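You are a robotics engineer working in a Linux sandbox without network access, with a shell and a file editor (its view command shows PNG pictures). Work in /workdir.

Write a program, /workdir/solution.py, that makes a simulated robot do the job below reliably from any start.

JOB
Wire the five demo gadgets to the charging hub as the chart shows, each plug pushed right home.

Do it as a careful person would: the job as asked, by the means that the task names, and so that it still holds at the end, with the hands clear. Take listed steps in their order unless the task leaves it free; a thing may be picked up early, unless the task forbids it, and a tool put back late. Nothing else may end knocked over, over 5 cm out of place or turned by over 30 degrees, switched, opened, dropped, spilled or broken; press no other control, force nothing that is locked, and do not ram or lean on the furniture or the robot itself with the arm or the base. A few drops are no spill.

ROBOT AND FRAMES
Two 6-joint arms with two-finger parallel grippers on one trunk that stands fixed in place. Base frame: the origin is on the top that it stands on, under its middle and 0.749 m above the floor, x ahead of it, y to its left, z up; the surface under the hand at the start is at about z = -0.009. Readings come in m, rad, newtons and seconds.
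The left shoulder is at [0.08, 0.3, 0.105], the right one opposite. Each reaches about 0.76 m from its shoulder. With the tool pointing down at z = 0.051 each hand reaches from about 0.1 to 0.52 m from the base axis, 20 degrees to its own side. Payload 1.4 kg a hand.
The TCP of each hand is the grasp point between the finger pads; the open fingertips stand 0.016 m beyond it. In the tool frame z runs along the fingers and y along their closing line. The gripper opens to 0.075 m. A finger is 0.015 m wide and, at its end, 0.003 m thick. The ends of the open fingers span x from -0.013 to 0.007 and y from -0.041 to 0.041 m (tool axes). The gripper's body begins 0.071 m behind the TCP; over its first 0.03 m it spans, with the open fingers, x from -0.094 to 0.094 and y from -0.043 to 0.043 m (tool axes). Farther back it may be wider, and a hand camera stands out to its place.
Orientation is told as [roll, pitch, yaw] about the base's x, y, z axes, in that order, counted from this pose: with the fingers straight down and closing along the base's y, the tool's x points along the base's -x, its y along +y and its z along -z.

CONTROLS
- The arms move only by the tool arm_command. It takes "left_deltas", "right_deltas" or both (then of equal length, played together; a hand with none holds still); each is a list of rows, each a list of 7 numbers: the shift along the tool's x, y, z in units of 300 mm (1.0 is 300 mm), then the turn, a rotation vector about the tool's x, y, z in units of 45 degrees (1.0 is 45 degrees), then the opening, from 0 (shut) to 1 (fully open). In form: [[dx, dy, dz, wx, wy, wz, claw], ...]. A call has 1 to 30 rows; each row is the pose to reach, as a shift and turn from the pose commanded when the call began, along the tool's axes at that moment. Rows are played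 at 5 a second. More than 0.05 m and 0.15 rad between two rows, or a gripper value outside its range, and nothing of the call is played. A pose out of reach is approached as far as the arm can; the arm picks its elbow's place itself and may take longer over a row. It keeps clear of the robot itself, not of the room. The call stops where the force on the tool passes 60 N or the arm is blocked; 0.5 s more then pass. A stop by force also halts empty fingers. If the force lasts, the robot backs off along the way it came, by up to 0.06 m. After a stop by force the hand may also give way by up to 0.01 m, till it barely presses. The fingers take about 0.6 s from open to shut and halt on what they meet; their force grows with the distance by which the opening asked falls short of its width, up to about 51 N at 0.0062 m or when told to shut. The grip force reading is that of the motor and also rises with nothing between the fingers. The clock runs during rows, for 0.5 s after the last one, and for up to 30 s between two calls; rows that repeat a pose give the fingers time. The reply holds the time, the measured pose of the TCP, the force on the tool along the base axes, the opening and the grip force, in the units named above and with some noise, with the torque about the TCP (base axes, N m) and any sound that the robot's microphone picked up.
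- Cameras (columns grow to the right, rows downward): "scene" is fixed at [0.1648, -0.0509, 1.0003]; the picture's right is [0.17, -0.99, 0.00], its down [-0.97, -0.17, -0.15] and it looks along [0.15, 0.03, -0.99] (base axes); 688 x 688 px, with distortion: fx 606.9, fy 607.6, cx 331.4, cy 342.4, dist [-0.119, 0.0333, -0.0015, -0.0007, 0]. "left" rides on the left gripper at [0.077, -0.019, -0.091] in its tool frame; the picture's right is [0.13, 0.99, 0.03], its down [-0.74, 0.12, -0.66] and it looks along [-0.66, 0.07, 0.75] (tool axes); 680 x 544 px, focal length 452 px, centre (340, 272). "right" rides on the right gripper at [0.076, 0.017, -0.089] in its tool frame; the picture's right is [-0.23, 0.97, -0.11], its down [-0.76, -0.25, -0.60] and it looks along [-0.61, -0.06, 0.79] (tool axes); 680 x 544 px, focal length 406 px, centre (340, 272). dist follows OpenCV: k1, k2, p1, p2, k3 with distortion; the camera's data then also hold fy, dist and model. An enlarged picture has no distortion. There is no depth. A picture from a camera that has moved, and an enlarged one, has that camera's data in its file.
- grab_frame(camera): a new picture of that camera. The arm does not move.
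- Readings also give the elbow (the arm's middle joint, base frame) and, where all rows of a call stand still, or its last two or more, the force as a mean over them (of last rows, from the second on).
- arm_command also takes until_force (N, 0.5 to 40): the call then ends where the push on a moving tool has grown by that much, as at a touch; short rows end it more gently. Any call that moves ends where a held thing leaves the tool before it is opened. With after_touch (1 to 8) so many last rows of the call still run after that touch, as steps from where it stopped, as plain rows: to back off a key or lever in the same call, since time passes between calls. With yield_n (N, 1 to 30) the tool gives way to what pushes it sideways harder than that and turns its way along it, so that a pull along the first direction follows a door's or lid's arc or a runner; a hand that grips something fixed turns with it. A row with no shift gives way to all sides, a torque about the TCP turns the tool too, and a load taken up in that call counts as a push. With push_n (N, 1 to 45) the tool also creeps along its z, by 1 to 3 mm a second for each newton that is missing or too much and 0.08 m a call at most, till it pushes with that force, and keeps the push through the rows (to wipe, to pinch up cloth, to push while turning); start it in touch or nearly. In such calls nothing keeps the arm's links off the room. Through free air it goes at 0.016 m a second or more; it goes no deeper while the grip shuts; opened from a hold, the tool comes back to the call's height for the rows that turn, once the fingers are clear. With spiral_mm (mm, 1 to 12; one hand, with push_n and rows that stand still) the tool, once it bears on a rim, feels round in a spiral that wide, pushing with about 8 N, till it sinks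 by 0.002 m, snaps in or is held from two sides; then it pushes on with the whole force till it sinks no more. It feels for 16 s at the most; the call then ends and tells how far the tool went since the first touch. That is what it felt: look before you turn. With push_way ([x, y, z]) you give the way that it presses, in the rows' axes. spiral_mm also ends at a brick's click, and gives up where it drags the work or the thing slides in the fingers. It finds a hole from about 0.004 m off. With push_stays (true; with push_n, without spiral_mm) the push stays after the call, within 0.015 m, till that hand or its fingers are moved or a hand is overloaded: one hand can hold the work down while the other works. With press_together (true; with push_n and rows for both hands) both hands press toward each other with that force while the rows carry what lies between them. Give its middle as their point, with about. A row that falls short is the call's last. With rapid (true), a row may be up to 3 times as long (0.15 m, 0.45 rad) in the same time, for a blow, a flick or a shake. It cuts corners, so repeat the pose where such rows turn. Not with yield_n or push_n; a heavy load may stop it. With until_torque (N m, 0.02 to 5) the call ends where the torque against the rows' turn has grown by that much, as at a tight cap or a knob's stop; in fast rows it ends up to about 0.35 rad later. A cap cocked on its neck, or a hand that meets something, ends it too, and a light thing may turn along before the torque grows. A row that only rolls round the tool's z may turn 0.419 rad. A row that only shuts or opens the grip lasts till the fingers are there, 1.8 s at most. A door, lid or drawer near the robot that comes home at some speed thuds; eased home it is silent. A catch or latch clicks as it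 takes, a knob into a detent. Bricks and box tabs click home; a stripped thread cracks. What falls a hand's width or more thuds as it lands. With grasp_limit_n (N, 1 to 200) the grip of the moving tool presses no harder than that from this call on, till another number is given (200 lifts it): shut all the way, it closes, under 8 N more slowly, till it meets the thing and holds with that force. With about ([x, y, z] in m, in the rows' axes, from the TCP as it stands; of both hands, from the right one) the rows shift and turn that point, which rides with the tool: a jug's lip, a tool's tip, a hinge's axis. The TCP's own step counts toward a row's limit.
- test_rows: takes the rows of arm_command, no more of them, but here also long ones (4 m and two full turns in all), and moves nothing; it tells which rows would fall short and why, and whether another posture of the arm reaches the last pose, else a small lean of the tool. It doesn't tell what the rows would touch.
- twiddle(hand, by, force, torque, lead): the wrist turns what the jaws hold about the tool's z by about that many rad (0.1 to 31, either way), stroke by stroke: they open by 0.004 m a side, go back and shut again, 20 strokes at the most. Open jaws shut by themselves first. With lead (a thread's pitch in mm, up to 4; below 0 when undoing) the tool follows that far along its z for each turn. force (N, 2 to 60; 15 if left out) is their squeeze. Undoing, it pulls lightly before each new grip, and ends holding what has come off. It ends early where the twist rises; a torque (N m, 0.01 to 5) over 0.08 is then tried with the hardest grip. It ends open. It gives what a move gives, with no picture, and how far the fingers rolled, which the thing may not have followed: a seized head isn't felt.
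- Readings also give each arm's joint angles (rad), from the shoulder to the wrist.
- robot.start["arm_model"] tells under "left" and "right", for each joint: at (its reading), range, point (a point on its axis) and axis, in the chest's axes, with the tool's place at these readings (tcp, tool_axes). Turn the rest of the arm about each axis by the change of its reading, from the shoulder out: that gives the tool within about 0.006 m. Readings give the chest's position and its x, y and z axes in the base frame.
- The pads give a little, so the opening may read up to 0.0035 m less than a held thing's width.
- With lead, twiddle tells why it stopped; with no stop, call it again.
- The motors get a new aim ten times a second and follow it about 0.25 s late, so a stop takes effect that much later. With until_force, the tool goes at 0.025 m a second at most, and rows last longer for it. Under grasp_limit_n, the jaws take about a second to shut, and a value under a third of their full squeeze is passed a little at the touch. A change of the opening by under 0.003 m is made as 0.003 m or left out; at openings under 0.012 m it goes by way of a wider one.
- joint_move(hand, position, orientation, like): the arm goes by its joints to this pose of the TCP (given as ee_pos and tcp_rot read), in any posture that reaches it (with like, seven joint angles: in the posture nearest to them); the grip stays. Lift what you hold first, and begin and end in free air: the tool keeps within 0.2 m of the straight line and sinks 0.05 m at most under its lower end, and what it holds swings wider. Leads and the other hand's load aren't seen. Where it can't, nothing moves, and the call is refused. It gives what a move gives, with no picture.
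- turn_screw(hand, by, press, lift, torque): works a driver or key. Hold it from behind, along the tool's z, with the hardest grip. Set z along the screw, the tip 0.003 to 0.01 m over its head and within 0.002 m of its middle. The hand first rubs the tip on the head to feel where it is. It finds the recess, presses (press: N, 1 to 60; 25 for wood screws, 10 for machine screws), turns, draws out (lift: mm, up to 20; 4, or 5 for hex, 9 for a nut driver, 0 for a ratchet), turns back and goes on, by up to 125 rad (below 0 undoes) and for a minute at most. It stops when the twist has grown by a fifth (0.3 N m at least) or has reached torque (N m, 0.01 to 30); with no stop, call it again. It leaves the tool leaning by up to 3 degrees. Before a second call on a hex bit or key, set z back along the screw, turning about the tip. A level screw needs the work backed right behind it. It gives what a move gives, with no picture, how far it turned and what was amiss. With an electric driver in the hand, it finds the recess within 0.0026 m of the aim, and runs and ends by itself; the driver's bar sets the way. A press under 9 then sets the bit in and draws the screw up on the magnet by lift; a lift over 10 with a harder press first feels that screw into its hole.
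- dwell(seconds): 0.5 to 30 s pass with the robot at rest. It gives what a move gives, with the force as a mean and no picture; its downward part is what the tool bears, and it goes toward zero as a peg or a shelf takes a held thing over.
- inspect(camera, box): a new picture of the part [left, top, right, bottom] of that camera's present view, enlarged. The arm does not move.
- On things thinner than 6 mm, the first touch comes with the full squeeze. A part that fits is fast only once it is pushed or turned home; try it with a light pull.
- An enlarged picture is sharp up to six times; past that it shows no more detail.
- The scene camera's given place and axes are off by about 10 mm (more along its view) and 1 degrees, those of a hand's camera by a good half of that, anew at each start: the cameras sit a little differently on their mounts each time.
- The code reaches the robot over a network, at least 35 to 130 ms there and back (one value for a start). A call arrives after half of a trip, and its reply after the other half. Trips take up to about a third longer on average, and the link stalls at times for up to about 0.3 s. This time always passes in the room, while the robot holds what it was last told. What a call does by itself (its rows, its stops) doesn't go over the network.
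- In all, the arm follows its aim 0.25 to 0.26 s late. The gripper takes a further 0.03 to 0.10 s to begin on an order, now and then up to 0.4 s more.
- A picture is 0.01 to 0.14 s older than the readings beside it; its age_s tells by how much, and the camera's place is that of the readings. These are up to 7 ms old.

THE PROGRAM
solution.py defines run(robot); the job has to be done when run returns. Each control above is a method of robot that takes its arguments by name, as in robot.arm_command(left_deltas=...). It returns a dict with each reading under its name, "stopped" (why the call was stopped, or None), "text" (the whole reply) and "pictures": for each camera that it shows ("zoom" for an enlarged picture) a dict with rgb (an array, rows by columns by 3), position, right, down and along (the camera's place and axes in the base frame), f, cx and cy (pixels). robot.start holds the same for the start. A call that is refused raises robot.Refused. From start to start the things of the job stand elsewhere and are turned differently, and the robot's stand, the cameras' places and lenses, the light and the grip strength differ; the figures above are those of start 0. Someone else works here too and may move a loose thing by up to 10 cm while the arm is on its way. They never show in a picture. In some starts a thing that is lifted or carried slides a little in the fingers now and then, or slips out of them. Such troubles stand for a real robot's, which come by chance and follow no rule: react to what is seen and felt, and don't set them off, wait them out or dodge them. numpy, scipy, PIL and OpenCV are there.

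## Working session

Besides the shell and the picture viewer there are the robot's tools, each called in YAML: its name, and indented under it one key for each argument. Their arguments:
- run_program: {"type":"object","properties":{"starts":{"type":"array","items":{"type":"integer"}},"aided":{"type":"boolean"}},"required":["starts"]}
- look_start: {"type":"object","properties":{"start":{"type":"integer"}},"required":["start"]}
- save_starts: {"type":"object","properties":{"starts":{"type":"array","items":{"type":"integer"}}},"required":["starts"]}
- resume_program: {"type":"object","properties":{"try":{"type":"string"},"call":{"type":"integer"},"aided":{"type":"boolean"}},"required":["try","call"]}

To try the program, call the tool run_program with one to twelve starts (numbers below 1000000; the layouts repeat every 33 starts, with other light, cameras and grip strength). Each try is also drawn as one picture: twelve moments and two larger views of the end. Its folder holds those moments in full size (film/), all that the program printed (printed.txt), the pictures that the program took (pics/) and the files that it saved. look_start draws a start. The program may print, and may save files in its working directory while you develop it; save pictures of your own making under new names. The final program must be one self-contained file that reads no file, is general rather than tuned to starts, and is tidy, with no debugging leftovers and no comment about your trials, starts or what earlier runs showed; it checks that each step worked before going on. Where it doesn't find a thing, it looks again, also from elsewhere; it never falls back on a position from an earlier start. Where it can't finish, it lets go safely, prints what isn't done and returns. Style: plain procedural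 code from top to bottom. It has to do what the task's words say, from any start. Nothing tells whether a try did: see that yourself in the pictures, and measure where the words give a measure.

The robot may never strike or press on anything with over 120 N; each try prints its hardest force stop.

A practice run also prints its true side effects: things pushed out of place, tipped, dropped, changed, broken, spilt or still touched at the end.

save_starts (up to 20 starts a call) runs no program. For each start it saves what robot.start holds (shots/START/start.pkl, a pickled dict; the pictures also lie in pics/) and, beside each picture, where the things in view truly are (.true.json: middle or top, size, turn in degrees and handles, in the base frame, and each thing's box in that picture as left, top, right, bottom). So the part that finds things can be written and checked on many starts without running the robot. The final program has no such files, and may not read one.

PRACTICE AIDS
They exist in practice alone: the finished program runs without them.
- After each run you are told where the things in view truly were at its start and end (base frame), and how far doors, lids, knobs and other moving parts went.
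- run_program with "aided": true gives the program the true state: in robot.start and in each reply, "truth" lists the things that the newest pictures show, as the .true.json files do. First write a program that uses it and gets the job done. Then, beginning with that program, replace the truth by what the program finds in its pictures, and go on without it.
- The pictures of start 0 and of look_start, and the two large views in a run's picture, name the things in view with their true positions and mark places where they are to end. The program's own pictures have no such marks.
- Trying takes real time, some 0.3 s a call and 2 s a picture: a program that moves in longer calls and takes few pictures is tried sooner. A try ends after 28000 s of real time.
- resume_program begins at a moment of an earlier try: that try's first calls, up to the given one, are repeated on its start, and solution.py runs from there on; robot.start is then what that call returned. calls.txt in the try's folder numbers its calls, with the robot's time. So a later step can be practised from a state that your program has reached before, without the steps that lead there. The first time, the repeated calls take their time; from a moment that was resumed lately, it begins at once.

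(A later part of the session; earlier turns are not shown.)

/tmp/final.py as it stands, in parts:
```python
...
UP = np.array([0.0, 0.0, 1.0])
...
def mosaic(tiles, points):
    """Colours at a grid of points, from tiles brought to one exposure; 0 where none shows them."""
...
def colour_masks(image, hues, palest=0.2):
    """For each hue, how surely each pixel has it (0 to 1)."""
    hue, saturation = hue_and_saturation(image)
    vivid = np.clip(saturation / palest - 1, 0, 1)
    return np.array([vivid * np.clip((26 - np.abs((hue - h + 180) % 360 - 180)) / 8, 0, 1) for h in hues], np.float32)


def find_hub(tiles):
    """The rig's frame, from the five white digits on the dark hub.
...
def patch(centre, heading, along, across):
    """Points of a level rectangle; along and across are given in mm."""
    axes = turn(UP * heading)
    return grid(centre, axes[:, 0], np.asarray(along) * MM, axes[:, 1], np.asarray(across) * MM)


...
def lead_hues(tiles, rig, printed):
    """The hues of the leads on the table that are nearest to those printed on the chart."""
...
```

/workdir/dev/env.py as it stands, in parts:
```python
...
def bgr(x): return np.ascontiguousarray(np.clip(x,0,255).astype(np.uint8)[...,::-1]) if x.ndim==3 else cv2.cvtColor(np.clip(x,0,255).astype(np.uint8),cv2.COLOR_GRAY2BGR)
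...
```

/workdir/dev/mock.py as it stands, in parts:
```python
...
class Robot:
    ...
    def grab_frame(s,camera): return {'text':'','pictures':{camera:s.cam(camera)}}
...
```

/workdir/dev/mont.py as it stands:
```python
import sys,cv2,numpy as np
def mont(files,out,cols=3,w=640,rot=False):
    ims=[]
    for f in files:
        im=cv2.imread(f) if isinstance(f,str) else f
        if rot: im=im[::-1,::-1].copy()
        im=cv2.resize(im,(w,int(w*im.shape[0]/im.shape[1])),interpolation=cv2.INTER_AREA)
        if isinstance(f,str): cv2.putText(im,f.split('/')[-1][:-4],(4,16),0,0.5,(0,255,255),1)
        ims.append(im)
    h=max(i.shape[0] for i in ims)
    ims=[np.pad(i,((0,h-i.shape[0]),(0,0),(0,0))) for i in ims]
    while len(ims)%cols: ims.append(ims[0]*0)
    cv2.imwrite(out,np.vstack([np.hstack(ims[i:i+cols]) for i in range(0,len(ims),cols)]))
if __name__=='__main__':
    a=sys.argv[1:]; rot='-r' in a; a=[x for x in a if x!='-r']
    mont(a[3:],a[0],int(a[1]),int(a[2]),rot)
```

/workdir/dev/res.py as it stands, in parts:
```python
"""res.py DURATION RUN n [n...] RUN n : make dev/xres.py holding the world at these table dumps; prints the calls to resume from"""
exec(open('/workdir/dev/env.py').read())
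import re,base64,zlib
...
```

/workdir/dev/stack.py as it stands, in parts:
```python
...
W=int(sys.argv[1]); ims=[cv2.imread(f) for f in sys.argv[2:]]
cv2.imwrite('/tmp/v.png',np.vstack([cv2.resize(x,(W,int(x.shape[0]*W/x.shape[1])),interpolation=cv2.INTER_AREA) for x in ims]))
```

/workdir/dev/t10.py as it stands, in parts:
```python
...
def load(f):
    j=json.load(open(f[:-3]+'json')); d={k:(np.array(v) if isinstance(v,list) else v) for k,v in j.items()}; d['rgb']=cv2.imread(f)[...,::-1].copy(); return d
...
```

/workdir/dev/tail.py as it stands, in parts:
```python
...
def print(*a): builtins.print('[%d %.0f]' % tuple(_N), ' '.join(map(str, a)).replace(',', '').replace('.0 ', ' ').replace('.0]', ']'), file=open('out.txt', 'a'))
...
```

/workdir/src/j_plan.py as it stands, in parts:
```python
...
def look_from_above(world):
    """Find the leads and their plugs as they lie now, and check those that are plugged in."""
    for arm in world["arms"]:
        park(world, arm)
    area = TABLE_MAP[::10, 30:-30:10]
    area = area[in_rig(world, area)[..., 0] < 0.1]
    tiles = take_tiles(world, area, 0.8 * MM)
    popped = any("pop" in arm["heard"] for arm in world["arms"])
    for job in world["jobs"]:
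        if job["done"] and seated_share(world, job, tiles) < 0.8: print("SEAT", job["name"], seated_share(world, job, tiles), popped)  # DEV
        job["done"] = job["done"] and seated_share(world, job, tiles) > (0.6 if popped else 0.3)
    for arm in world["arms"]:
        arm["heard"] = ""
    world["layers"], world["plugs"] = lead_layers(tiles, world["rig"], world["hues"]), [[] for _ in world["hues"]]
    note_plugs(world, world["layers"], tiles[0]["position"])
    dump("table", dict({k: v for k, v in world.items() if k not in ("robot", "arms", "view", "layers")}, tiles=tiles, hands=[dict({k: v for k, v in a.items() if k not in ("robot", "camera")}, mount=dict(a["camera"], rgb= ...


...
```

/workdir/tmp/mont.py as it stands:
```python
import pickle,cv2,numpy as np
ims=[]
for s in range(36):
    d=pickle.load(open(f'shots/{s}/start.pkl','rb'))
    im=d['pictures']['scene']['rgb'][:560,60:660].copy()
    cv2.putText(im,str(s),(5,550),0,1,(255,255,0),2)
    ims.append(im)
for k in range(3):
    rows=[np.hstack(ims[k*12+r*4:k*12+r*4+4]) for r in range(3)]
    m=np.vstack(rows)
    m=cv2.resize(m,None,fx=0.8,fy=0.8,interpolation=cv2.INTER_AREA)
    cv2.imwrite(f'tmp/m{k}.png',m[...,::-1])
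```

```bash
cd /workdir && cat > dev/t21.py <<'E'
"""t21.py RUN.. : hub plugs' depth in each overhead look of a run without dumps"""
exec(open('/workdir/dev/env.py').read())
def pics(run):
    out=[]
    for f in sorted(glob.glob(f'/workdir/runs/{run}/pics/*_zoom.json'),key=lambda f:int(f.split('/')[-1].split('_')[0])):
        d={k:(np.array(v) if isinstance(v,list) else v) for k,v in json.load(open(f)).items()}
        if d['position'][2]>0.7: d['rgb']=cv2.imread(f[:-5]+'.png')[...,::-1].copy(); d['n']=int(f.split('/')[-1].split('_')[0]); out.append(d)
    groups=[]
    for d in out:
        if groups and d['n']==groups[-1][-1]['n']+1: groups[-1].append(d)
        else: groups.append([d])
    return groups
if __name__=='__main__':
  ims=[]
  for run in sys.argv[1:]:
    G=pics(run); rig=find_hub(G[0]); hues=lead_hues(G[0],rig,[45,0,130,220,280]); print(run,np.round(hues))
    for g in G[2:]:
        u=np.arange(10,-45,-0.2); row=[]
        area=patch(rig['origin']+UP*0.027,rig['heading'],u,np.arange(110,-110,-0.2)); im=mosaic(g,area)
        if im.max()==0: continue
        M=colour_masks(im,hues)
        for k in range(5):
            c=int((110-(2-k)*rig['pitch']*1000)/0.2); w=M[k][:,c-55:c+55].sum(1)*0.2
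            on=np.flatnonzero(w>10)
            row.append('%6.1f %6.1f'%(u[on[0]],u[on[-1]]) if len(on)>90 else ' '*13)
        print(g[0]['n'],' |'.join(row))
    ims.append(bgr(im))
  cv2.imwrite('/tmp/v.png',np.vstack(ims))
E
python3 dev/t21.py 050_start90 050_start91 050_start93 050_start67
```

```text
050_start90 [ 44.  -0. 128. 220. 269.]
138               |              |              |              |             
190               |              |              |   0.8  -26.6 |             
238               |              |              |   0.8  -26.4 |             
274               |              |              |   0.8  -26.2 |             
301               |              |              |   0.8  -26.2 |             
346               |              |   1.4  -26.2 |   0.8  -26.6 |             
387               |              |   1.4  -26.0 |   0.8  -26.6 |             
397               |              |   1.2  -26.2 |   0.8  -26.6 |             
483               |              |   0.2  -26.4 |   0.6  -34.4 |             
532               |              |   0.2  -26.8 |   0.6  -31.6 |             
565               |              |   0.2  -25.2 |   0.8  -33.0 |             
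638               |              |   0.2  -25.6 |   0.8  -33.0 |             
678               |              |   0.2  -25.6 |   0.8  -32.8 |             
720               |              |   0.2  -34.2 |   0.8  -31.0 |  -3.0  -28.2
766    4.2  -24.4 |              |   0.2  -34.4 |   0.8  -31.2 |  -2.8  -28.2
810    4.6  -24.6 |              |   0.0  -34.4 |   0.8  -31.2 |  -2.8  -28.2
851    5.0  -24.6 |   3.0  -24.8 |   0.2  -34.4 |   0.8  -31.4 |  -3.0  -28.4
893    5.2  -24.6 |   3.0  -24.8 |   0.2  -34.4 |   0.8  -31.2 |  -2.8  -28.2
050_start91 [ 44.  -2. 130. 221. 270.]
133               |              |              |              |             
176               |              |   1.6  -25.4 |              |             
213    4.2  -24.2 |              |   1.6  -25.4 |              |             
252    4.2  -42.8 |              |   1.6  -25.4 |              |             
290    4.2  -42.4 |              |   1.6  -25.4 |              |             
331    4.2  -42.4 |              |   1.6  -25.4 |              |             
372    4.2  -42.4 |              |   1.6  -25.4 |   1.2  -26.6 |             
411    4.2  -42.4 |              |  -0.4  -25.4 |   1.2  -34.0 |             
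450    4.2  -42.4 |              |  -0.4  -25.4 |   1.2  -34.0 |             
480    4.2  -42.4 |              |  -0.4  -25.4 |   1.2  -34.0 |             
522    4.2  -42.4 |              |  -0.2  -25.4 |   1.2  -34.0 |             
566    4.2  -42.2 |              |  -0.4  -25.4 |   1.2  -34.2 |             
604    4.2  -42.2 |              |  -0.4  -25.4 |   1.2  -34.4 |             
640    4.2  -42.2 |              |  -0.4  -25.4 |   1.2  -34.4 |             
679    4.2  -42.2 |              |  -0.4  -25.4 |   1.0  -34.4 |             
723    4.2  -44.8 |   2.8  -24.8 |  -0.4  -25.4 |   1.2  -34.2 |             
764    4.2  -44.8 |   2.8  -25.0 |  -0.4  -25.4 |   1.2  -34.2 |             
788    4.2  -44.8 |   2.8  -25.0 |  -1.0  -27.4 |   1.2  -27.0 |             
842    4.2  -44.8 |   2.8  -25.0 |  -0.8  -27.4 |   1.2  -27.0 |             
888    4.2  -44.8 |   2.8  -25.0 |  -1.2  -27.4 |   1.0  -28.4 |  -0.2  -27.2
050_start93 [ 46.   3. 135. 224. 272.]
100               |              |              |              |             
136               |              |              |              |             
172               |              |              |              |             
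206               |              |              |              |             
248               |              |              |   1.0  -26.2 |             
287    4.2  -24.0 |              |              |   1.2  -26.2 |             
316    4.2  -24.2 |              |              |   1.0  -26.4 |             
355    4.4  -31.2 |              |              |   1.0  -26.4 |             
391    4.4  -31.2 |              |              |   1.0  -26.4 |             
432    4.4  -31.2 |              |   1.2  -25.4 |   1.0  -26.4 |             
462    4.4  -31.2 |              |   1.2  -25.4 |   1.0  -26.4 |             
509    4.4  -31.2 |              |  -0.2  -25.4 |   1.0  -35.4 |             
548    4.4  -31.2 |              |  -0.2  -25.4 |   1.0  -35.6 |             
590    4.4  -31.2 |              |  -0.4  -25.4 |   1.0  -35.6 |             
617    4.4  -31.2 |              |  -0.4  -25.4 |   1.0  -35.6 |             
647    4.4  -31.2 |              |  -0.4  -25.4 |   1.0  -35.6 |             
683    4.4  -31.4 |              |  -0.4  -25.6 |   1.0  -35.6 |             
723    4.4  -31.4 |              |  -0.4  -25.4 |   1.0  -35.6 |             
763    4.4  -31.4 |              |  -0.4  -25.6 |   1.0  -35.6 |             
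806    4.4  -31.4 |              |  -0.4  -25.4 |   1.0  -35.6 |             
836    4.4  -31.2 |              |  -0.4  -25.6 |   1.0  -35.8 |             
872    4.4  -31.4 |              |  -0.6  -25.6 |   1.0  -36.6 |             
902    4.4  -31.4 |              |  -0.6  -25.6 |   1.0  -36.6 |             
947    4.4  -31.4 |              |  -0.6  -25.6 |   1.0  -36.8 |             
987    4.4  -31.2 |              |  -0.6  -25.6 |   1.0  -36.8 |             
1090    4.4  -31.2 |              |  -0.6  -25.6 |   1.0  -36.6 |             
1162    4.4  -31.2 |              |  -0.4  -25.6 |   1.0  -36.2 |  -1.2  -28.2
1195    4.4  -31.2 |              |  -0.4  -25.6 |   1.0  -36.2 |  -1.2  -28.2
1232    4.4  -31.2 |              |  -0.4  -25.6 |   1.0  -36.2 |  -1.2  -28.2
1273    5.0  -24.4 |   2.4  -18.4 |  -0.4  -25.6 |   1.0  -36.2 |  -1.2  -28.2
1311    5.0  -24.4 |   2.2  -18.0 |  -0.4  -25.6 |   1.0  -36.2 |  -1.2  -28.2
050_start67 [ 45.   2. 132. 224. 271.]
132               |              |              |              |             
169               |              |              |              |             
206               |              |              |              |             
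247    5.4  -22.4 |              |              |              |             
289    5.4  -36.0 |              |              |              |             
337    5.2  -36.0 |              |   1.8  -23.4 |              |             
412    5.4  -36.0 |              |   1.6  -23.4 |              |             
453    5.2  -36.0 |              |   1.6  -23.6 |              |             
495    5.2  -36.0 |              |   1.6  -23.6 |   1.6  -25.0 |             
536    5.4  -36.0 |              |   1.2  -23.4 |   1.6  -25.0 |             
578    5.8  -22.4 |   3.0  -18.0 |   1.0  -23.6 |   1.8  -25.0 |             
616    6.0  -22.4 |   3.0  -17.8 |   1.0  -23.6 |   1.8  -25.0 |             
657    5.8  -22.4 |   3.0  -17.8 |   0.8  -23.6 |   1.6  -25.0 |             
695    5.8  -22.4 |   3.0  -18.0 |   1.6  -23.6 |   1.6  -32.4 |             
735    5.8  -22.4 |   3.0  -17.8 |   2.0  -23.6 |   1.6  -33.8 |   0.2  -25.6
```

View /tmp/v.png

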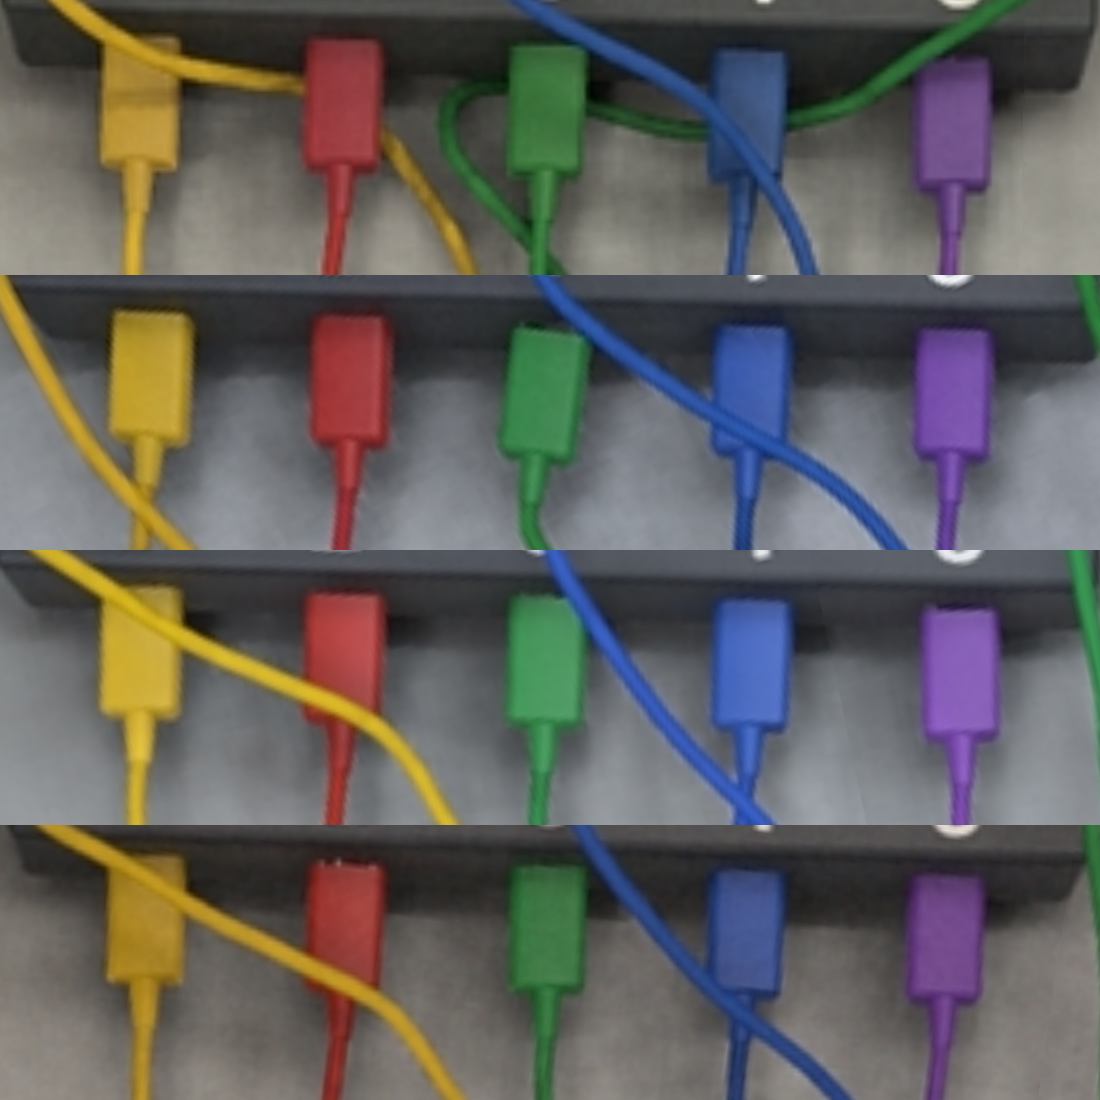

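```bash
cd /workdir && for r in 041 042; do echo "== $r"; ls -d runs/${r}_*; cat runs/${r}_*/out.txt runs/${r}_*/printed.txt 2>/dev/null | cut -c1-240 | head -30; done; sed -n '/^import base64/,$p' runs/042_start65/solution.py | cut -c1-200 | tail -45; tail -30 runs/042_start65/solution.py | cut -c1-200
```

```text
== 041
runs/041_start50
[3 607] before [0 0 0] []
[6 609] 14 [0.1 -0.1 -0] []
[9 613] 19 [0.5 -0.1 0.2] []
[12 616] 24 [0.7 -0.2 0.4] []
[17 624] PARK OFF [-2.9 -9.5 -13.7]
[18 624] after [-274.3 458.2 104.1] [('red' [0.37 0.007 0.018] 89)]
== 042
runs/042_start65
[2 606] socket [330.7 350.1 60.2] 14.9 [-0.1 -0 0 0.1 -0.5 1.1 -2.7] [-0.5 0.3 -1.7] [76 -17.8 -91.5]
[2 606] tilt 43 v -26
[8 606] w 60 + -17 + -18 +  -9 +   1 +  11 +  19
[14 606] w 40 + -18 + -18 +  -9 +   1 +  11 +  19
[20 606] w 20 X -22 + -18 +  -9 +   1 +  11 +  12
[26 606] w 0 X -22 X -18 +  -9 +   1 +  11 +  12
[32 606] w -8 X -22 X -18 +  -9 +   1 +  11 +  12
[32 606] tilt 43 v 0
[38 606] w 60 X -18 + -18 + -15 +  -6 +   4 +  13
[44 606] w 40 X -35 X -25 X -15 +  -6 +   4 +  13
[50 606] w 20 X -35 X -25 X -15 X  -6 +   4 +  12
[56 606] w 0 X -35 X -25 X -15 X  -6 +   4 +  12
[62 606] w -8 X -35 X -25 X -15 X  -6 +   4 +  12
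[62 606] tilt 43 v 24
[68 606] w 60 X -18 X -18 X -18 + -12 +  -2 +   6
[74 606] w 40 X -38 X -31 X -22 X -12 X  -2 +   6
[80 606] w 20 X -41 X -31 X -22 X -12 X  -2 +   6
[86 606] w 0 X -41 X -31 X -22 X -12 X  -2 +   6
[92 606] w -8 X -41 X -31 X -22 X -12 X  -2 +   6
[92 606] tilt 35 v -26
[98 606] w 60 +  -5 +  -5 +   0 +   8 +  17 +  15
[104 606] w 40 + -18 + -15 +  -5 +   5 +  14 +  12
[110 606] w 20 + -18 + -15 +  -5 +   5 +   9 +   0
[116 606] w 0 X -18 + -15 +  -5 +   5 +   9 +   0
[122 606] w -8 X -18 + -15 +  -5 +   5 +   9 +   0
[122 606] tilt 35 v 0
[128 606] w 60 +  -5 +  -5 +  -4 +   2 +  11 +  15
[134 606] w 40 X -25 + -21 + -12 +  -2 +   8 +  12
[140 606] w 20 X -31 X -21 X -12 +  -2 +   8 +   0
[146 606] w 0 X -31 X -21 X -12 X  -2 +   8 +   0
                row.append("%s%4.0f" % ("+" if can_follow(arm, way) else "X", 1000 * clearance(world, arm, [goal], 0.012)[0]))
            print("w", w, *row)


import builtins, pickle, traceback
_N = [0, 0.0]
def print(*a): builtins.print('[%d %.0f]' % tuple(_N), ' '.join(map(str, a)).replace(',', '').replace('.0 ', ' ').replace('.0]', ']'), file=open('out.txt', 'a'))
def mm(v, d=1): return np.round(np.asarray(v) * 1000, d).tolist()
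def dg(v, d=1): return np.round(np.degrees(v), d).tolist()
def dump(name, x): pickle.dump(x, open('%04d_%s.pkl' % (_N[0], name), 'wb'))
class _Spy:
    def __init__(s, r): s._r = r; s.start = r.start; s.truth = {}
    def __getstate__(s): return {}
    def __getattr__(s, n):
        if n.startswith('_'): raise AttributeError(n)
        f = getattr(s._r, n)
        if n == 'Refused' or not callable(f): return f
        def g(**k):
            x = f(**k); _N[0] += 1; _N[1] = x.get('t', _N[1])
            for t in x.get('truth') or []: s.truth[t['name']] = t
            for l in x['text'].splitlines():
                if l.startswith('heard'): print(l)
            return x
        return g
_run = run
def run(robot):
    np.set_printoptions(precision=4, suppress=True, linewidth=200)
    try: _run(_Spy(robot))
    except SystemExit: print("LIMIT")
    except Exception: print(traceback.format_exc()); builtins.print(traceback.format_exc()[-200:])

COL=['yellow','red','green','blue','purple']
def tru(world, job):
    t = world['robot'].truth.get('%s %s plug' % (COL[job['lead']], job['kind']))
    return t and (mm(t['centre'], 0), round((t['yaw'] + 270) % 360 - 180), t['tilt'])
def spy(world, arm, job, tag):
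    if not SPY or tag != 'stuck': return ''
    dump(tag, look(arm, place_of(arm, FINGER_HEEL) - 0.005 * UP, 2.2))
    return tru(world, job)
def report(world, job, step, pending):
    if _N[1] > LIMIT: raise SystemExit
    plug = job['plug']; print('ORDER', *['%s%s %.1f' % (COL[j['lead']][0], j['kind'][0], awkwardness(world, j)) for j in pending])
    print('JOB', COL[job['lead']], job['kind'], 'turn', job['turns'], plug and (mm(plug['centre'][:2], 0), dg(plug['heading'], 0), mm(plug['width']), round(float(plug['score']), 2)), 'truth', tru(worl
          step and (step['action'], step['arm']['name'], round(float(step['cost']), 2), dg(turn_vector(step['grip'][1] @ FINGERS_DOWN), 0), step.get('lay') and (mm(step['lay'][0][:2], 0), dg(np.arctan
SPY=1; LIMIT=1600; GADGETS_FIRST=0
        f = getattr(s._r, n)
        if n == 'Refused' or not callable(f): return f
        def g(**k):
            x = f(**k); _N[0] += 1; _N[1] = x.get('t', _N[1])
            for t in x.get('truth') or []: s.truth[t['name']] = t
            for l in x['text'].splitlines():
                if l.startswith('heard'): print(l)
            return x
        return g
_run = run
def run(robot):
    np.set_printoptions(precision=4, suppress=True, linewidth=200)
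    try: _run(_Spy(robot))
    except SystemExit: print("LIMIT")
    except Exception: print(traceback.format_exc()); builtins.print(traceback.format_exc()[-200:])

COL=['yellow','red','green','blue','purple']
def tru(world, job):
    t = world['robot'].truth.get('%s %s plug' % (COL[job['lead']], job['kind']))
    return t and (mm(t['centre'], 0), round((t['yaw'] + 270) % 360 - 180), t['tilt'])
def spy(world, arm, job, tag):
    if not SPY or tag != 'stuck': return ''
    dump(tag, look(arm, place_of(arm, FINGER_HEEL) - 0.005 * UP, 2.2))
    return tru(world, job)
def report(world, job, step, pending):
    if _N[1] > LIMIT: raise SystemExit
    plug = job['plug']; print('ORDER', *['%s%s %.1f' % (COL[j['lead']][0], j['kind'][0], awkwardness(world, j)) for j in pending])
    print('JOB', COL[job['lead']], job['kind'], 'turn', job['turns'], plug and (mm(plug['centre'][:2], 0), dg(plug['heading'], 0), mm(plug['width']), round(float(plug['score']), 2)), 'truth', tru(worl
          step and (step['action'], step['arm']['name'], round(float(step['cost']), 2), dg(turn_vector(step['grip'][1] @ FINGERS_DOWN), 0), step.get('lay') and (mm(step['lay'][0][:2], 0), dg(np.arctan
SPY=1; LIMIT=1600; GADGETS_FIRST=0
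```

```bash
cd /workdir && for s in 90 93 91; do echo "== $s"; python3 - $s <<'E'
import sys,glob
s=sys.argv[1]
C=[l.split() for l in open(f'/workdir/runs/050_start{s}/calls.txt') if l.split()[0].isdigit()]
F=sorted((int(f.split('/')[-1].split('_')[0]),f.split('_')[-1][:-4]) for f in glob.glob(f'/workdir/runs/050_start{s}/pics/*.png'))
F=[f for f in F if f[0]>0]
pc=[c for c in C if c[3] in('inspect','grab_frame')]
print(len(F),len(pc))
E
done; head -3 runs/050_start90/calls.txt; ls runs/050_start90/pics | grep png | sort -n | awk -F_ '$1>=670 && $1<=725' | tr '\n' ' '; awk '$1>=630 && $1<=690 {printf "%s:%s:%s ", $1,$2,substr($4,1,4)}' runs/050_start90/calls.txt
```

```text
== 90
165 165
== 93
220 220
== 91
185 185
1 1.8 s arm_command
2 2.0 s test_rows
3 4.4 s arm_command
678_zoom.png 679_zoom.png 683_zoom.png 686_zoom.png 696_zoom.png 699_right.png 700_zoom.png 701_zoom.png 705_zoom.png 720_zoom.png 721_zoom.png 630:726.9:test 631:727.1:test 632:732.0:arm_ 633:732.1:insp 634:732.3:test 635:733.5:arm_ 636:733.5:insp 637:734.5:arm_ 638:735.4:arm_ 639:736.4:arm_ 640:737.3:arm_ 641:738.1:arm_ 642:738.8:arm_ 643:740.2:arm_ 644:741.3:arm_ 645:741.4:insp 646:741.7:test 647:745.9:arm_ 648:745.9:grab 649:746.0:insp 650:746.2:insp 651:748.7:arm_ 652:751.1:arm_ 653:753.4:arm_ 654:753.5:insp 655:755.9:arm_ 656:758.2:arm_ 657:760.6:arm_ 658:762.9:arm_ 659:767.1:arm_ 660:768.3:arm_ 661:770.5:arm_ 662:771.9:arm_ 663:772.6:arm_ 664:774.0:arm_ 665:775.1:arm_ 666:775.3:test 667:779.3:arm_ 668:779.3:insp 669:779.4:insp 670:780.3:test 671:780.5:test 672:780.7:test 673:786.5:arm_ 674:786.5:insp 675:787.1:test 676:788.1:arm_ 677:788.1:insp 678:789.0:arm_ 679:789.7:arm_ 680:790.7:arm_ 681:791.6:arm_ 682:792.6:arm_ 683:793.4:arm_ 684:794.2:arm_ 685:794.9:arm_ 686:796.2:arm_ 687:797.6:arm_ 688:797.6:insp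 689:797.9:test 690:801.9:arm_ 
```

```bash
cd /workdir && for f in runs/0{3[1-9],40,46,47,48,49}_*/out.txt; do if grep -q "pop" $f; then echo "== $f"; grep -E "pop|SEAT.* True" $f | cut -c1-90 | tr '\n' ';'; echo; fi; done; ls -d runs/0{3[1-9],40,46,47,48,49}_* | wc -l; ls runs/050_start91/pics | grep png | sort -n | awk -F_ '$1>=720' | tr '\n' ' '; awk '$1>=700 && $1<=760 {printf "%s:%s:%s ", $1,$2,substr($4,1,4)}' runs/050_start91/calls.txt; cat > /tmp/s.py <<'E'
exec(open('/workdir/dev/t21.py').read().split("if __name__")[0])
G=pics('050_start91'); rig=find_hub(G[0]); ims=[]
for g in G:
    if g[0]['n']>=723:
        im=bgr(mosaic(g,patch(rig['origin']+UP*0.01,rig['heading'],np.arange(70,-210,-0.7),np.arange(250,-250,-0.7)))); cv2.putText(im,str(g[0]['n']),(5,390),0,0.7,(0,255,255),2); ims.append(im)
ims+=[ims[0]*0]*(len(ims)%2); cv2.imwrite('/tmp/v.png',np.vstack([np.hstack(ims[i:i+2]) for i in range(0,len(ims),2)]))
E
python3 /tmp/s.py
```

```text
== runs/032_start4/out.txt
[437 509] heard: pop;[462 544] SEAT the hub end of lead 5 0.7773463 True;[462 544] SEAT the gadget end of lead 5 0 True;
== runs/033_start15/out.txt
[268 286] heard: pop;[282 299] SEAT the gadget end of lead 5 0 True;
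== runs/033_start3/out.txt
[308 360] heard: pop;[329 394] SEAT the gadget end of lead 5 0 True;[939 1042] heard: pop;[946 1052] SEAT the hub end of lead 5 0 True;
== runs/035_start24/out.txt
[960 1107] heard: pop;[965 1111] SEAT the hub end of lead 4 0.22100669 True;[965 1111] SEAT the hub end of lead 5 0.6789191 True;
== runs/035_start5/out.txt
[903 939] heard: pop;[914 954] SEAT the hub end of lead 2 0 True;
== runs/049_start71/out.txt
[901 1062] heard: pop;[909 1072] heard: pop;[923 1090] SEAT the hub end of lead 2 0 True;[923 1090] SEAT the gadget end of lead 2 0.18276994 True;[1020 1192] heard: pop;[1305 1564] heard: pop pop;[1339 1580] SEAT the hub end of lead 5 0 True;[1339 1580] SEAT the gadget end of lead 5 0 True;
91
723_zoom.png 724_zoom.png 725_zoom.png 731_zoom.png 735_zoom.png 744_zoom.png 747_left.png 748_zoom.png 749_zoom.png 753_zoom.png 764_zoom.png 765_zoom.png 766_zoom.png 772_zoom.png 788_zoom.png 789_zoom.png 790_zoom.png 815_zoom.png 818_zoom.png 842_zoom.png 843_zoom.png 844_zoom.png 848_zoom.png 851_zoom.png 859_zoom.png 863_right.png 864_zoom.png 865_zoom.png 868_right.png 869_zoom.png 870_zoom.png 873_right.png 874_zoom.png 875_zoom.png 879_zoom.png 888_zoom.png 889_zoom.png 890_zoom.png 700:822.6:arm_ 701:825.0:arm_ 702:827.5:arm_ 703:827.6:insp 704:830.2:arm_ 705:832.6:arm_ 706:835.1:arm_ 707:839.3:arm_ 708:840.9:arm_ 709:841.7:arm_ 710:843.1:arm_ 711:844.5:arm_ 712:844.8:test 713:848.4:arm_ 714:848.5:insp 715:848.7:insp 716:848.8:insp 717:850.3:test 718:850.6:test 719:850.9:test 720:856.8:arm_ 721:856.9:insp 722:858.1:arm_ 723:859.1:arm_ 724:860.1:arm_ 725:861.1:arm_ 726:862.2:arm_ 727:863.2:arm_ 728:864.2:arm_ 729:865.6:arm_ 730:865.9:test 731:867.9:arm_ 732:870.1:arm_ 733:871.5:arm_ 734:872.9:arm_ 735:873.2:test 736:878.8:arm_ 737:879.0:insp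 738:879.2:insp 739:879.4:insp 740:880.7:test 741:880.8:test 742:881.1:test 743:881.2:test 744:882.0:test 745:882.1:test 746:882.2:test 747:882.3:test 748:882.4:test 749:882.7:test 750:883.0:test 751:883.1:test 752:883.3:test 753:883.4:test 754:883.5:test 755:883.8:test 756:883.9:test 757:884.1:test 758:884.2:test 759:884.3:test 760:884.6:test 
```

View /tmp/v.png

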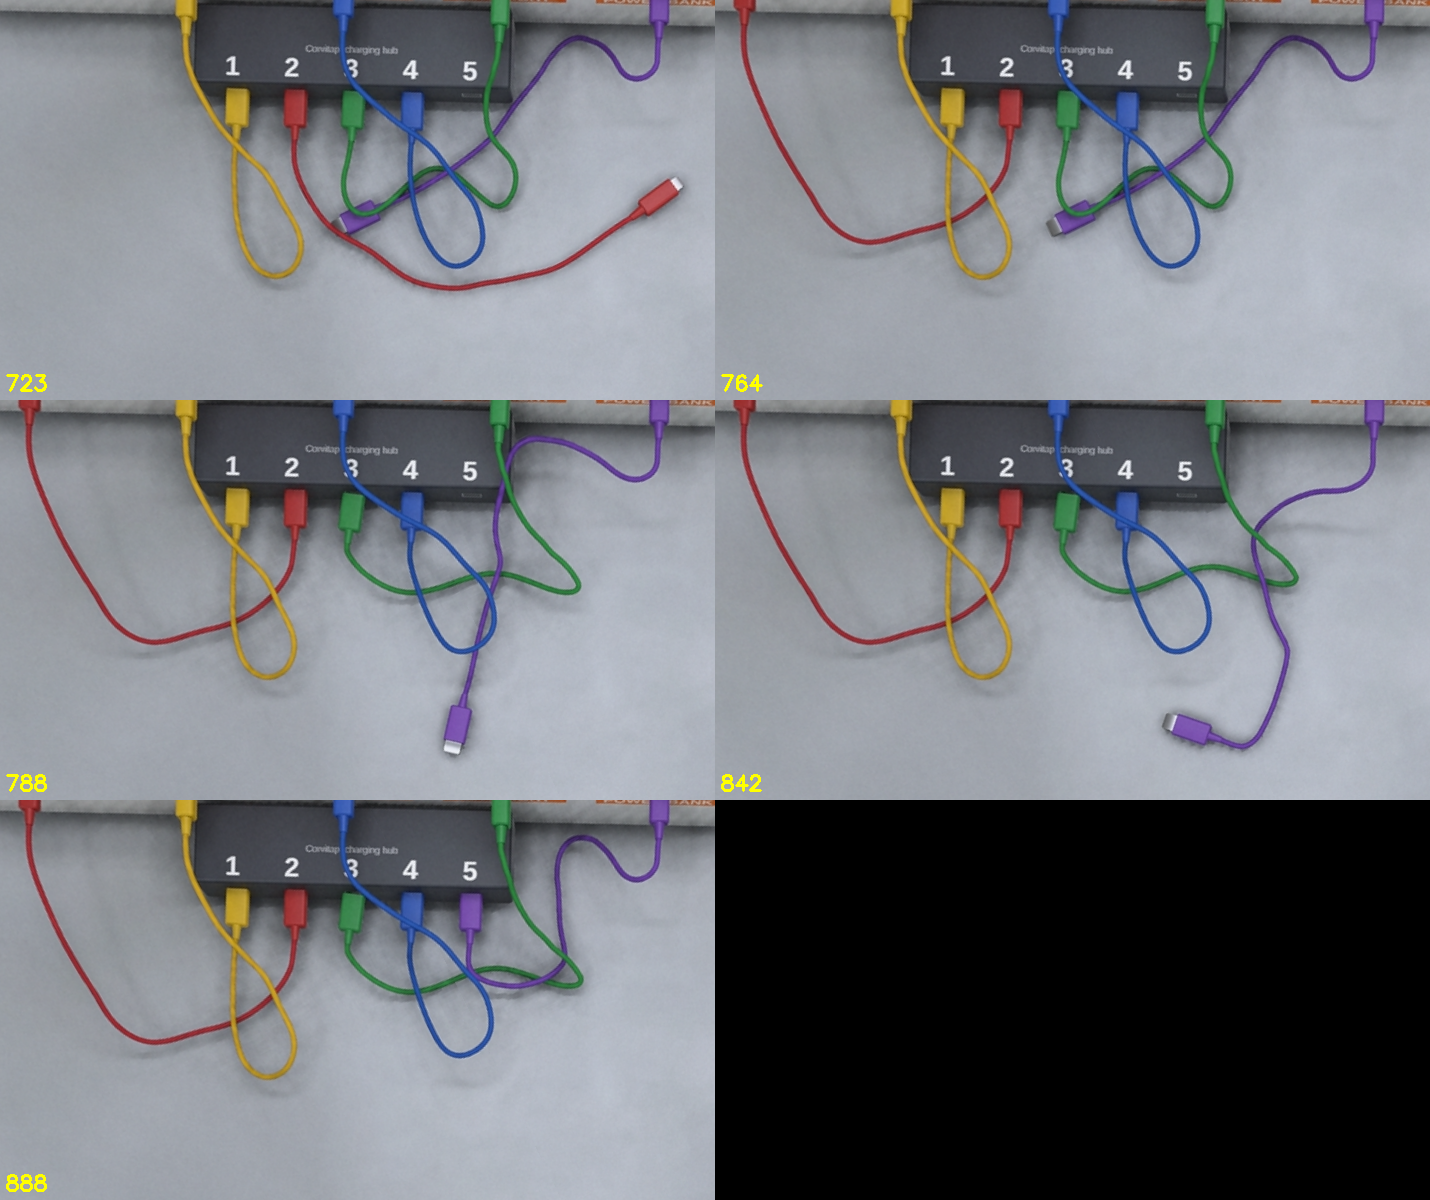

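```bash
cd /workdir && cp solution.py dev/snap/050/solution_final.txt && cat build.sh && cat > solution.py <<'E'
def run(robot):
    print([l for l in robot.start["text"].splitlines() if "heard" in l or "stopped" in l or "force" in l or "ee_pos" in l or "width" in l])
    r = robot.grab_frame(camera="scene")
    print([(t["name"], t["centre"], t["yaw"], t["tilt"]) for t in r.get("truth") or [] if "large" in t["name"]])
E
```

```text
#!/bin/bash
# usage: build.sh [experiment]  -> dev build
python3 - "$@" <<'P'
import glob,sys
fs=sorted(glob.glob('/workdir/src/*.py'))+['/workdir/dev/'+x+'.py' for x in sys.argv[1:]]+['/workdir/dev/tail.py']
s='\n\n\n'.join(open(f).read().strip('\n') for f in fs)+'\n'
compile(s,'solution.py','exec'); open('/workdir/solution.py','w').write(s)
P
```

resume_program:
  try: "050_start91"
  call: 731
  aided: true

```text
start 91: the program ran to its end; ended at 868 s after 1 calls; force stops 0; side effects: cd green lead is still touched; cd purple lead is still touched; picture: runs/051_start91/film.png
truly, at the start (base frame, m): yellow lead middle [0.335, 0.101, -0.004]; yellow large plug middle [0.385, 0.264, -0.003], turned -17.0 degrees; yellow round plug middle [0.285, -0.065, -0.001], turned 163.0 degrees; red lead middle [0.178, 0.084, -0.005]; red large plug middle [0.12, 0.242, -0.003], turned 18.0 degrees; red small plug middle [0.187, -0.081, -0.003], turned 164.0 degrees; green lead middle [0.354, 0.035, -0.002]; green large plug middle [0.34, 0.202, -0.002], turned 11.0 degrees; green round plug middle [0.357, -0.121, 0.0], turned -132.0 degrees; blue lead middle [0.241, 0.05, -0.005]; blue large plug middle [0.247, 0.219, -0.003], turned -3.0 degrees; blue small plug middle [0.237, -0.119, -0.003], turned 166.0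 degrees; purple lead middle [0.361, 0.138, 0.003]; purple large plug middle [0.353, 0.307, -0.003], turned -2.0 degrees; purple small plug middle [0.391, -0.026, 0.032], turned -165.0 degrees; front cover middle [0.164, -0.387, 0.003], turned -106.0 degrees
truly, at the end (base frame, m): yellow lead middle [0.343, 0.113, 0.031]; yellow large plug middle [0.4, 0.109, 0.011], turned -105.0 degrees; yellow round plug middle [0.461, 0.116, 0.06], turned -104.0 degrees; red lead middle [0.366, 0.174, 0.028]; red large plug middle [0.39, 0.069, 0.012], turned -105.0 degrees; red small plug middle [0.489, 0.217, 0.059], turned -104.0 degrees; green lead middle [0.319, -0.059, 0.025]; green large plug middle [0.38, 0.029, 0.012], turned -100.0 degrees; green round plug middle [0.409, -0.087, 0.06], turned -100.0 degrees; blue lead middle [0.323, -0.01, 0.032]; blue large plug middle [0.37, -0.01, 0.011], turned -104.0 degrees; blue small plug middle [0.437, 0.015, 0.059], turned -104.0 degrees; purple lead middle [0.322, -0.117, 0.024]; purple large plug middle [0.257, -0.009, 0.005], turned -22.0 degrees; purple small plug middle [0.385, -0.186, 0.059], turned -104.0 degrees; camera module middle [0.303, -0.389, 0.008], turned -104.0 degrees
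['left_ee_pos: [0.1548, 0.4921, 0.1462]', 'left_contact_force: [0.1, -0.7, -0.5]', 'left_gripper_width: 0.0219', 'left_finger_force: 0.0', 'right_ee_pos: [0.2775, -0.0987, 0.0436]', 'right_contact_force: [7.3, 3.7, 2.4]', 'right_gripper_width: 0.0018', 'right_finger_force: 57.7']
[('yellow large plug', [0.4, 0.109, 0.011], -105.0, 91), ('red large plug', [0.39, 0.069, 0.012], -105.0, 90), ('green large plug', [0.38, 0.029, 0.012], -100.0, 90), ('blue large plug', [0.37, -0.01, 0.011], -104.0, 91), ('purple large plug', [0.258, -0.009, 0.005], -23.0, 72)]
```

resume_program:
  try: "050_start91"
  call: 732
  aided: true

```text
start 91: the program ran to its end; ended at 870 s after 1 calls; force stops 0; side effects: cd green lead is still touched; cd purple lead is still touched; picture: runs/052_start91/film.png
truly, at the start (base frame, m): yellow lead middle [0.335, 0.101, -0.004]; yellow large plug middle [0.385, 0.264, -0.003], turned -17.0 degrees; yellow round plug middle [0.285, -0.065, -0.001], turned 163.0 degrees; red lead middle [0.178, 0.084, -0.005]; red large plug middle [0.12, 0.242, -0.003], turned 18.0 degrees; red small plug middle [0.187, -0.081, -0.003], turned 164.0 degrees; green lead middle [0.354, 0.035, -0.002]; green large plug middle [0.34, 0.202, -0.002], turned 11.0 degrees; green round plug middle [0.357, -0.121, 0.0], turned -132.0 degrees; blue lead middle [0.241, 0.05, -0.005]; blue large plug middle [0.247, 0.219, -0.003], turned -3.0 degrees; blue small plug middle [0.237, -0.119, -0.003], turned 166.0 degrees; purple lead middle [0.361, 0.138, 0.003]; purple large plug middle [0.353, 0.307, -0.003], turned -2.0 degrees; purple small plug middle [0.391, -0.026, 0.032], turned -165.0 degrees; front cover middle [0.164,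 -0.387, 0.003], turned -106.0 degrees
truly, at the end (base frame, m): yellow lead middle [0.343, 0.113, 0.031]; yellow large plug middle [0.4, 0.109, 0.011], turned -105.0 degrees; yellow round plug middle [0.461, 0.116, 0.06], turned -104.0 degrees; red lead middle [0.366, 0.174, 0.028]; red large plug middle [0.39, 0.069, 0.012], turned -105.0 degrees; red small plug middle [0.489, 0.217, 0.059], turned -104.0 degrees; green lead middle [0.318, -0.062, 0.031]; green large plug middle [0.38, 0.029, 0.012], turned -100.0 degrees; green round plug middle [0.409, -0.087, 0.06], turned -99.0 degrees; blue lead middle [0.324, -0.012, 0.036]; blue large plug middle [0.37, -0.01, 0.012], turned -104.0 degrees; blue small plug middle [0.437, 0.015, 0.059], turned -104.0 degrees; purple lead middle [0.316, -0.119, 0.029]; purple large plug middle [0.243, -0.02, 0.007], turned -39.0 degrees; purple small plug middle [0.385, -0.186, 0.059], turned -104.0 degrees; camera module middle [0.303, -0.389, 0.008], turned -104.0 degrees
['left_ee_pos: [0.1548, 0.4922, 0.1462]', 'left_contact_force: [0.1, -0.8, -0.5]', 'left_gripper_width: 0.0219', 'left_finger_force: 0.0', 'right_ee_pos: [0.2714, -0.1045, 0.0558]', 'right_contact_force: [11.4, 5.7, 2.5]', 'right_gripper_width: 0.0018', 'right_finger_force: 57.7']
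[('yellow large plug', [0.4, 0.109, 0.011], -105.0, 91), ('red large plug', [0.39, 0.069, 0.012], -105.0, 90), ('green large plug', [0.38, 0.029, 0.012], -100.0, 90), ('blue large plug', [0.37, -0.01, 0.012], -104.0, 90), ('purple large plug', [0.243, -0.02, 0.007], -39.0, 62)]
```

resume_program:
  try: "050_start91"
  call: 733
  aided: true

```text
start 91: the program ran to its end; ended at 872 s after 1 calls; force stops 0; side effects: cd green lead is still touched; picture: runs/053_start91/film.png
truly, at the start (base frame, m): yellow lead middle [0.335, 0.101, -0.004]; yellow large plug middle [0.385, 0.264, -0.003], turned -17.0 degrees; yellow round plug middle [0.285, -0.065, -0.001], turned 163.0 degrees; red lead middle [0.178, 0.084, -0.005]; red large plug middle [0.12, 0.242, -0.003], turned 18.0 degrees; red small plug middle [0.187, -0.081, -0.003], turned 164.0 degrees; green lead middle [0.354, 0.035, -0.002]; green large plug middle [0.34, 0.202, -0.002], turned 11.0 degrees; green round plug middle [0.357, -0.121, 0.0], turned -132.0 degrees; blue lead middle [0.241, 0.05, -0.005]; blue large plug middle [0.247, 0.219, -0.003], turned -3.0 degrees; blue small plug middle [0.237, -0.119, -0.003], turned 166.0 degrees; purple lead middle [0.361, 0.138, 0.003]; purple large plug middle [0.353, 0.307, -0.003], turned -2.0 degrees; purple small plug middle [0.391, -0.026, 0.032], turned -165.0 degrees; front cover middle [0.164, -0.387, 0.003], turned -106.0 degrees
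truly, at the end (base frame, m): yellow lead middle [0.343, 0.113, 0.031]; yellow large plug middle [0.4, 0.109, 0.011], turned -105.0 degrees; yellow round plug middle [0.461, 0.116, 0.06], turned -104.0 degrees; red lead middle [0.366, 0.174, 0.028]; red large plug middle [0.39, 0.069, 0.012], turned -105.0 degrees; red small plug middle [0.489, 0.217, 0.059], turned -104.0 degrees; green lead middle [0.318, -0.062, 0.031]; green large plug middle [0.38, 0.029, 0.012], turned -100.0 degrees; green round plug middle [0.409, -0.087, 0.06], turned -99.0 degrees; blue lead middle [0.323, -0.011, 0.036]; blue large plug middle [0.37, -0.01, 0.012], turned -104.0 degrees; blue small plug middle [0.437, 0.015, 0.059], turned -104.0 degrees; purple lead middle [0.321, -0.109, 0.031]; purple large plug middle [0.225, -0.02, 0.004], turned 16.0 degrees; purple small plug middle [0.385, -0.186, 0.059], turned -104.0 degrees; camera module middle [0.303, -0.389, 0.008], turned -104.0 degrees
['left_ee_pos: [0.1548, 0.4921, 0.1462]', 'left_contact_force: [0.1, -0.8, -0.5]', 'left_mean force: [-0.41, -0.64, -1.0]', 'left_gripper_width: 0.0219', 'left_finger_force: 0.1', 'right_ee_pos: [0.2753, -0.1008, 0.0586]', 'right_contact_force: [10.0, 6.1, 1.3]', 'right_mean force: [9.98, 5.45, 1.64]', 'right_gripper_width: 0.015', 'right_finger_force: 0.1']
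[('yellow large plug', [0.4, 0.109, 0.011], -105.0, 91), ('red large plug', [0.39, 0.069, 0.012], -105.0, 90), ('green large plug', [0.38, 0.029, 0.012], -100.0, 90), ('blue large plug', [0.37, -0.01, 0.012], -104.0, 89), ('purple large plug', [0.225, -0.02, 0.004], 15.0, 69)]
```

resume_program:
  try: "050_start91"
  call: 734
  aided: true

```text
start 91: the program ran to its end; ended at 873 s after 1 calls; force stops 0; side effects: cd green lead is still touched; picture: runs/054_start91/film.png
truly, at the start (base frame, m): yellow lead middle [0.335, 0.101, -0.004]; yellow large plug middle [0.385, 0.264, -0.003], turned -17.0 degrees; yellow round plug middle [0.285, -0.065, -0.001], turned 163.0 degrees; red lead middle [0.178, 0.084, -0.005]; red large plug middle [0.12, 0.242, -0.003], turned 18.0 degrees; red small plug middle [0.187, -0.081, -0.003], turned 164.0 degrees; green lead middle [0.354, 0.035, -0.002]; green large plug middle [0.34, 0.202, -0.002], turned 11.0 degrees; green round plug middle [0.357, -0.121, 0.0], turned -132.0 degrees; blue lead middle [0.241, 0.05, -0.005]; blue large plug middle [0.247, 0.219, -0.003], turned -3.0 degrees; blue small plug middle [0.237, -0.119, -0.003], turned 166.0 degrees; purple lead middle [0.361, 0.138, 0.003]; purple large plug middle [0.353, 0.307, -0.003], turned -2.0 degrees; purple small plug middle [0.391, -0.026, 0.032], turned -165.0 degrees; front cover middle [0.164, -0.387, 0.003], turned -106.0 degrees
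truly, at the end (base frame, m): yellow lead middle [0.343, 0.113, 0.031]; yellow large plug middle [0.4, 0.109, 0.011], turned -105.0 degrees; yellow round plug middle [0.461, 0.116, 0.06], turned -104.0 degrees; red lead middle [0.366, 0.174, 0.028]; red large plug middle [0.39, 0.069, 0.012], turned -105.0 degrees; red small plug middle [0.489, 0.217, 0.059], turned -104.0 degrees; green lead middle [0.318, -0.063, 0.042]; green large plug middle [0.38, 0.028, 0.012], turned -100.0 degrees; green round plug middle [0.409, -0.087, 0.06], turned -99.0 degrees; blue lead middle [0.325, -0.013, 0.043]; blue large plug middle [0.37, -0.01, 0.013], turned -104.0 degrees; blue small plug middle [0.437, 0.015, 0.059], turned -104.0 degrees; purple lead middle [0.326, -0.093, 0.043]; purple large plug middle [0.213, -0.013, 0.004], turned 54.0 degrees; purple small plug middle [0.385, -0.186, 0.059], turned -104.0 degrees; camera module middle [0.303, -0.389, 0.008], turned -104.0 degrees
['left_ee_pos: [0.1548, 0.4921, 0.1462]', 'left_contact_force: [0.1, -0.8, -0.5]', 'left_gripper_width: 0.0219', 'left_finger_force: 0.0', 'right_ee_pos: [0.2738, -0.1012, 0.0811]', 'right_contact_force: [11.7, 6.1, -1.3]', 'right_gripper_width: 0.015', 'right_finger_force: 0.1']
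[('yellow large plug', [0.4, 0.109, 0.011], -105.0, 91), ('red large plug', [0.39, 0.069, 0.012], -105.0, 90), ('green large plug', [0.38, 0.028, 0.012], -100.0, 90), ('blue large plug', [0.37, -0.01, 0.013], -104.0, 87), ('purple large plug', [0.213, -0.013, 0.004], 54.0, 64)]
```

resume_program:
  try: "050_start91"
  call: 736
  aided: true

```text
start 91: the program ran to its end; ended at 879 s after 1 calls; force stops 0; side effects: none; picture: runs/055_start91/film.png
truly, at the start (base frame, m): yellow lead middle [0.335, 0.101, -0.004]; yellow large plug middle [0.385, 0.264, -0.003], turned -17.0 degrees; yellow round plug middle [0.285, -0.065, -0.001], turned 163.0 degrees; red lead middle [0.178, 0.084, -0.005]; red large plug middle [0.12, 0.242, -0.003], turned 18.0 degrees; red small plug middle [0.187, -0.081, -0.003], turned 164.0 degrees; green lead middle [0.354, 0.035, -0.002]; green large plug middle [0.34, 0.202, -0.002], turned 11.0 degrees; green round plug middle [0.357, -0.121, 0.0], turned -132.0 degrees; blue lead middle [0.241, 0.05, -0.005]; blue large plug middle [0.247, 0.219, -0.003], turned -3.0 degrees; blue small plug middle [0.237, -0.119, -0.003], turned 166.0 degrees; purple lead middle [0.361, 0.138, 0.003]; purple large plug middle [0.353, 0.307, -0.003], turned -2.0 degrees; purple small plug middle [0.391, -0.026, 0.032], turned -165.0 degrees; front cover middle [0.164, -0.387, 0.003], turned -106.0 degrees
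truly, at the end (base frame, m): yellow lead middle [0.343, 0.113, 0.031]; yellow large plug middle [0.4, 0.109, 0.011], turned -105.0 degrees; yellow round plug middle [0.461, 0.116, 0.06], turned -104.0 degrees; red lead middle [0.366, 0.174, 0.028]; red large plug middle [0.39, 0.069, 0.012], turned -105.0 degrees; red small plug middle [0.489, 0.217, 0.059], turned -104.0 degrees; green lead middle [0.326, -0.051, 0.02]; green large plug middle [0.379, 0.032, 0.012], turned -110.0 degrees; green round plug middle [0.409, -0.085, 0.06], turned -106.0 degrees; blue lead middle [0.325, -0.013, 0.04]; blue large plug middle [0.37, -0.009, 0.012], turned -105.0 degrees; blue small plug middle [0.437, 0.015, 0.059], turned -104.0 degrees; purple lead middle [0.337, -0.09, 0.027]; purple large plug middle [0.223, -0.007, -0.003], turned 64.0 degrees; purple small plug middle [0.385, -0.186, 0.059], turned -104.0 degrees; chassis middle [0.157, -0.496, 0.004], turned -88.0 degrees
['left_ee_pos: [0.1548, 0.4921, 0.1462]', 'left_contact_force: [0.1, -0.7, -0.5]', 'left_gripper_width: 0.0219', 'left_finger_force: 0.0', 'right_ee_pos: [0.1719, -0.5013, 0.1484]', 'right_contact_force: [0.3, 2.3, -1.0]', 'right_gripper_width: 0.0159', 'right_finger_force: 0.1']
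[('yellow large plug', [0.4, 0.109, 0.011], -105.0, 91), ('red large plug', [0.39, 0.069, 0.012], -105.0, 90), ('green large plug', [0.379, 0.032, 0.012], -110.0, 89), ('blue large plug', [0.37, -0.009, 0.012], -105.0, 88), ('purple large plug', [0.223, -0.007, -0.003], 64.0, 90)]
```

```bash
cd /workdir && cat > solution.py <<'E'
def run(robot):
    print([l for l in robot.start["text"].splitlines() if "heard" in l or "stopped" in l or l.startswith("right") and ("force" in l or "ee_pos" in l or "width" in l or "rot" in l)])
    r = robot.grab_frame(camera="right")
    print([(t["name"], t["centre"], t["yaw"], t["tilt"], t["foot_top_z"]) for t in r.get("truth") or [] if "purple large" in t["name"]])
E
```

```text
(no output)
```

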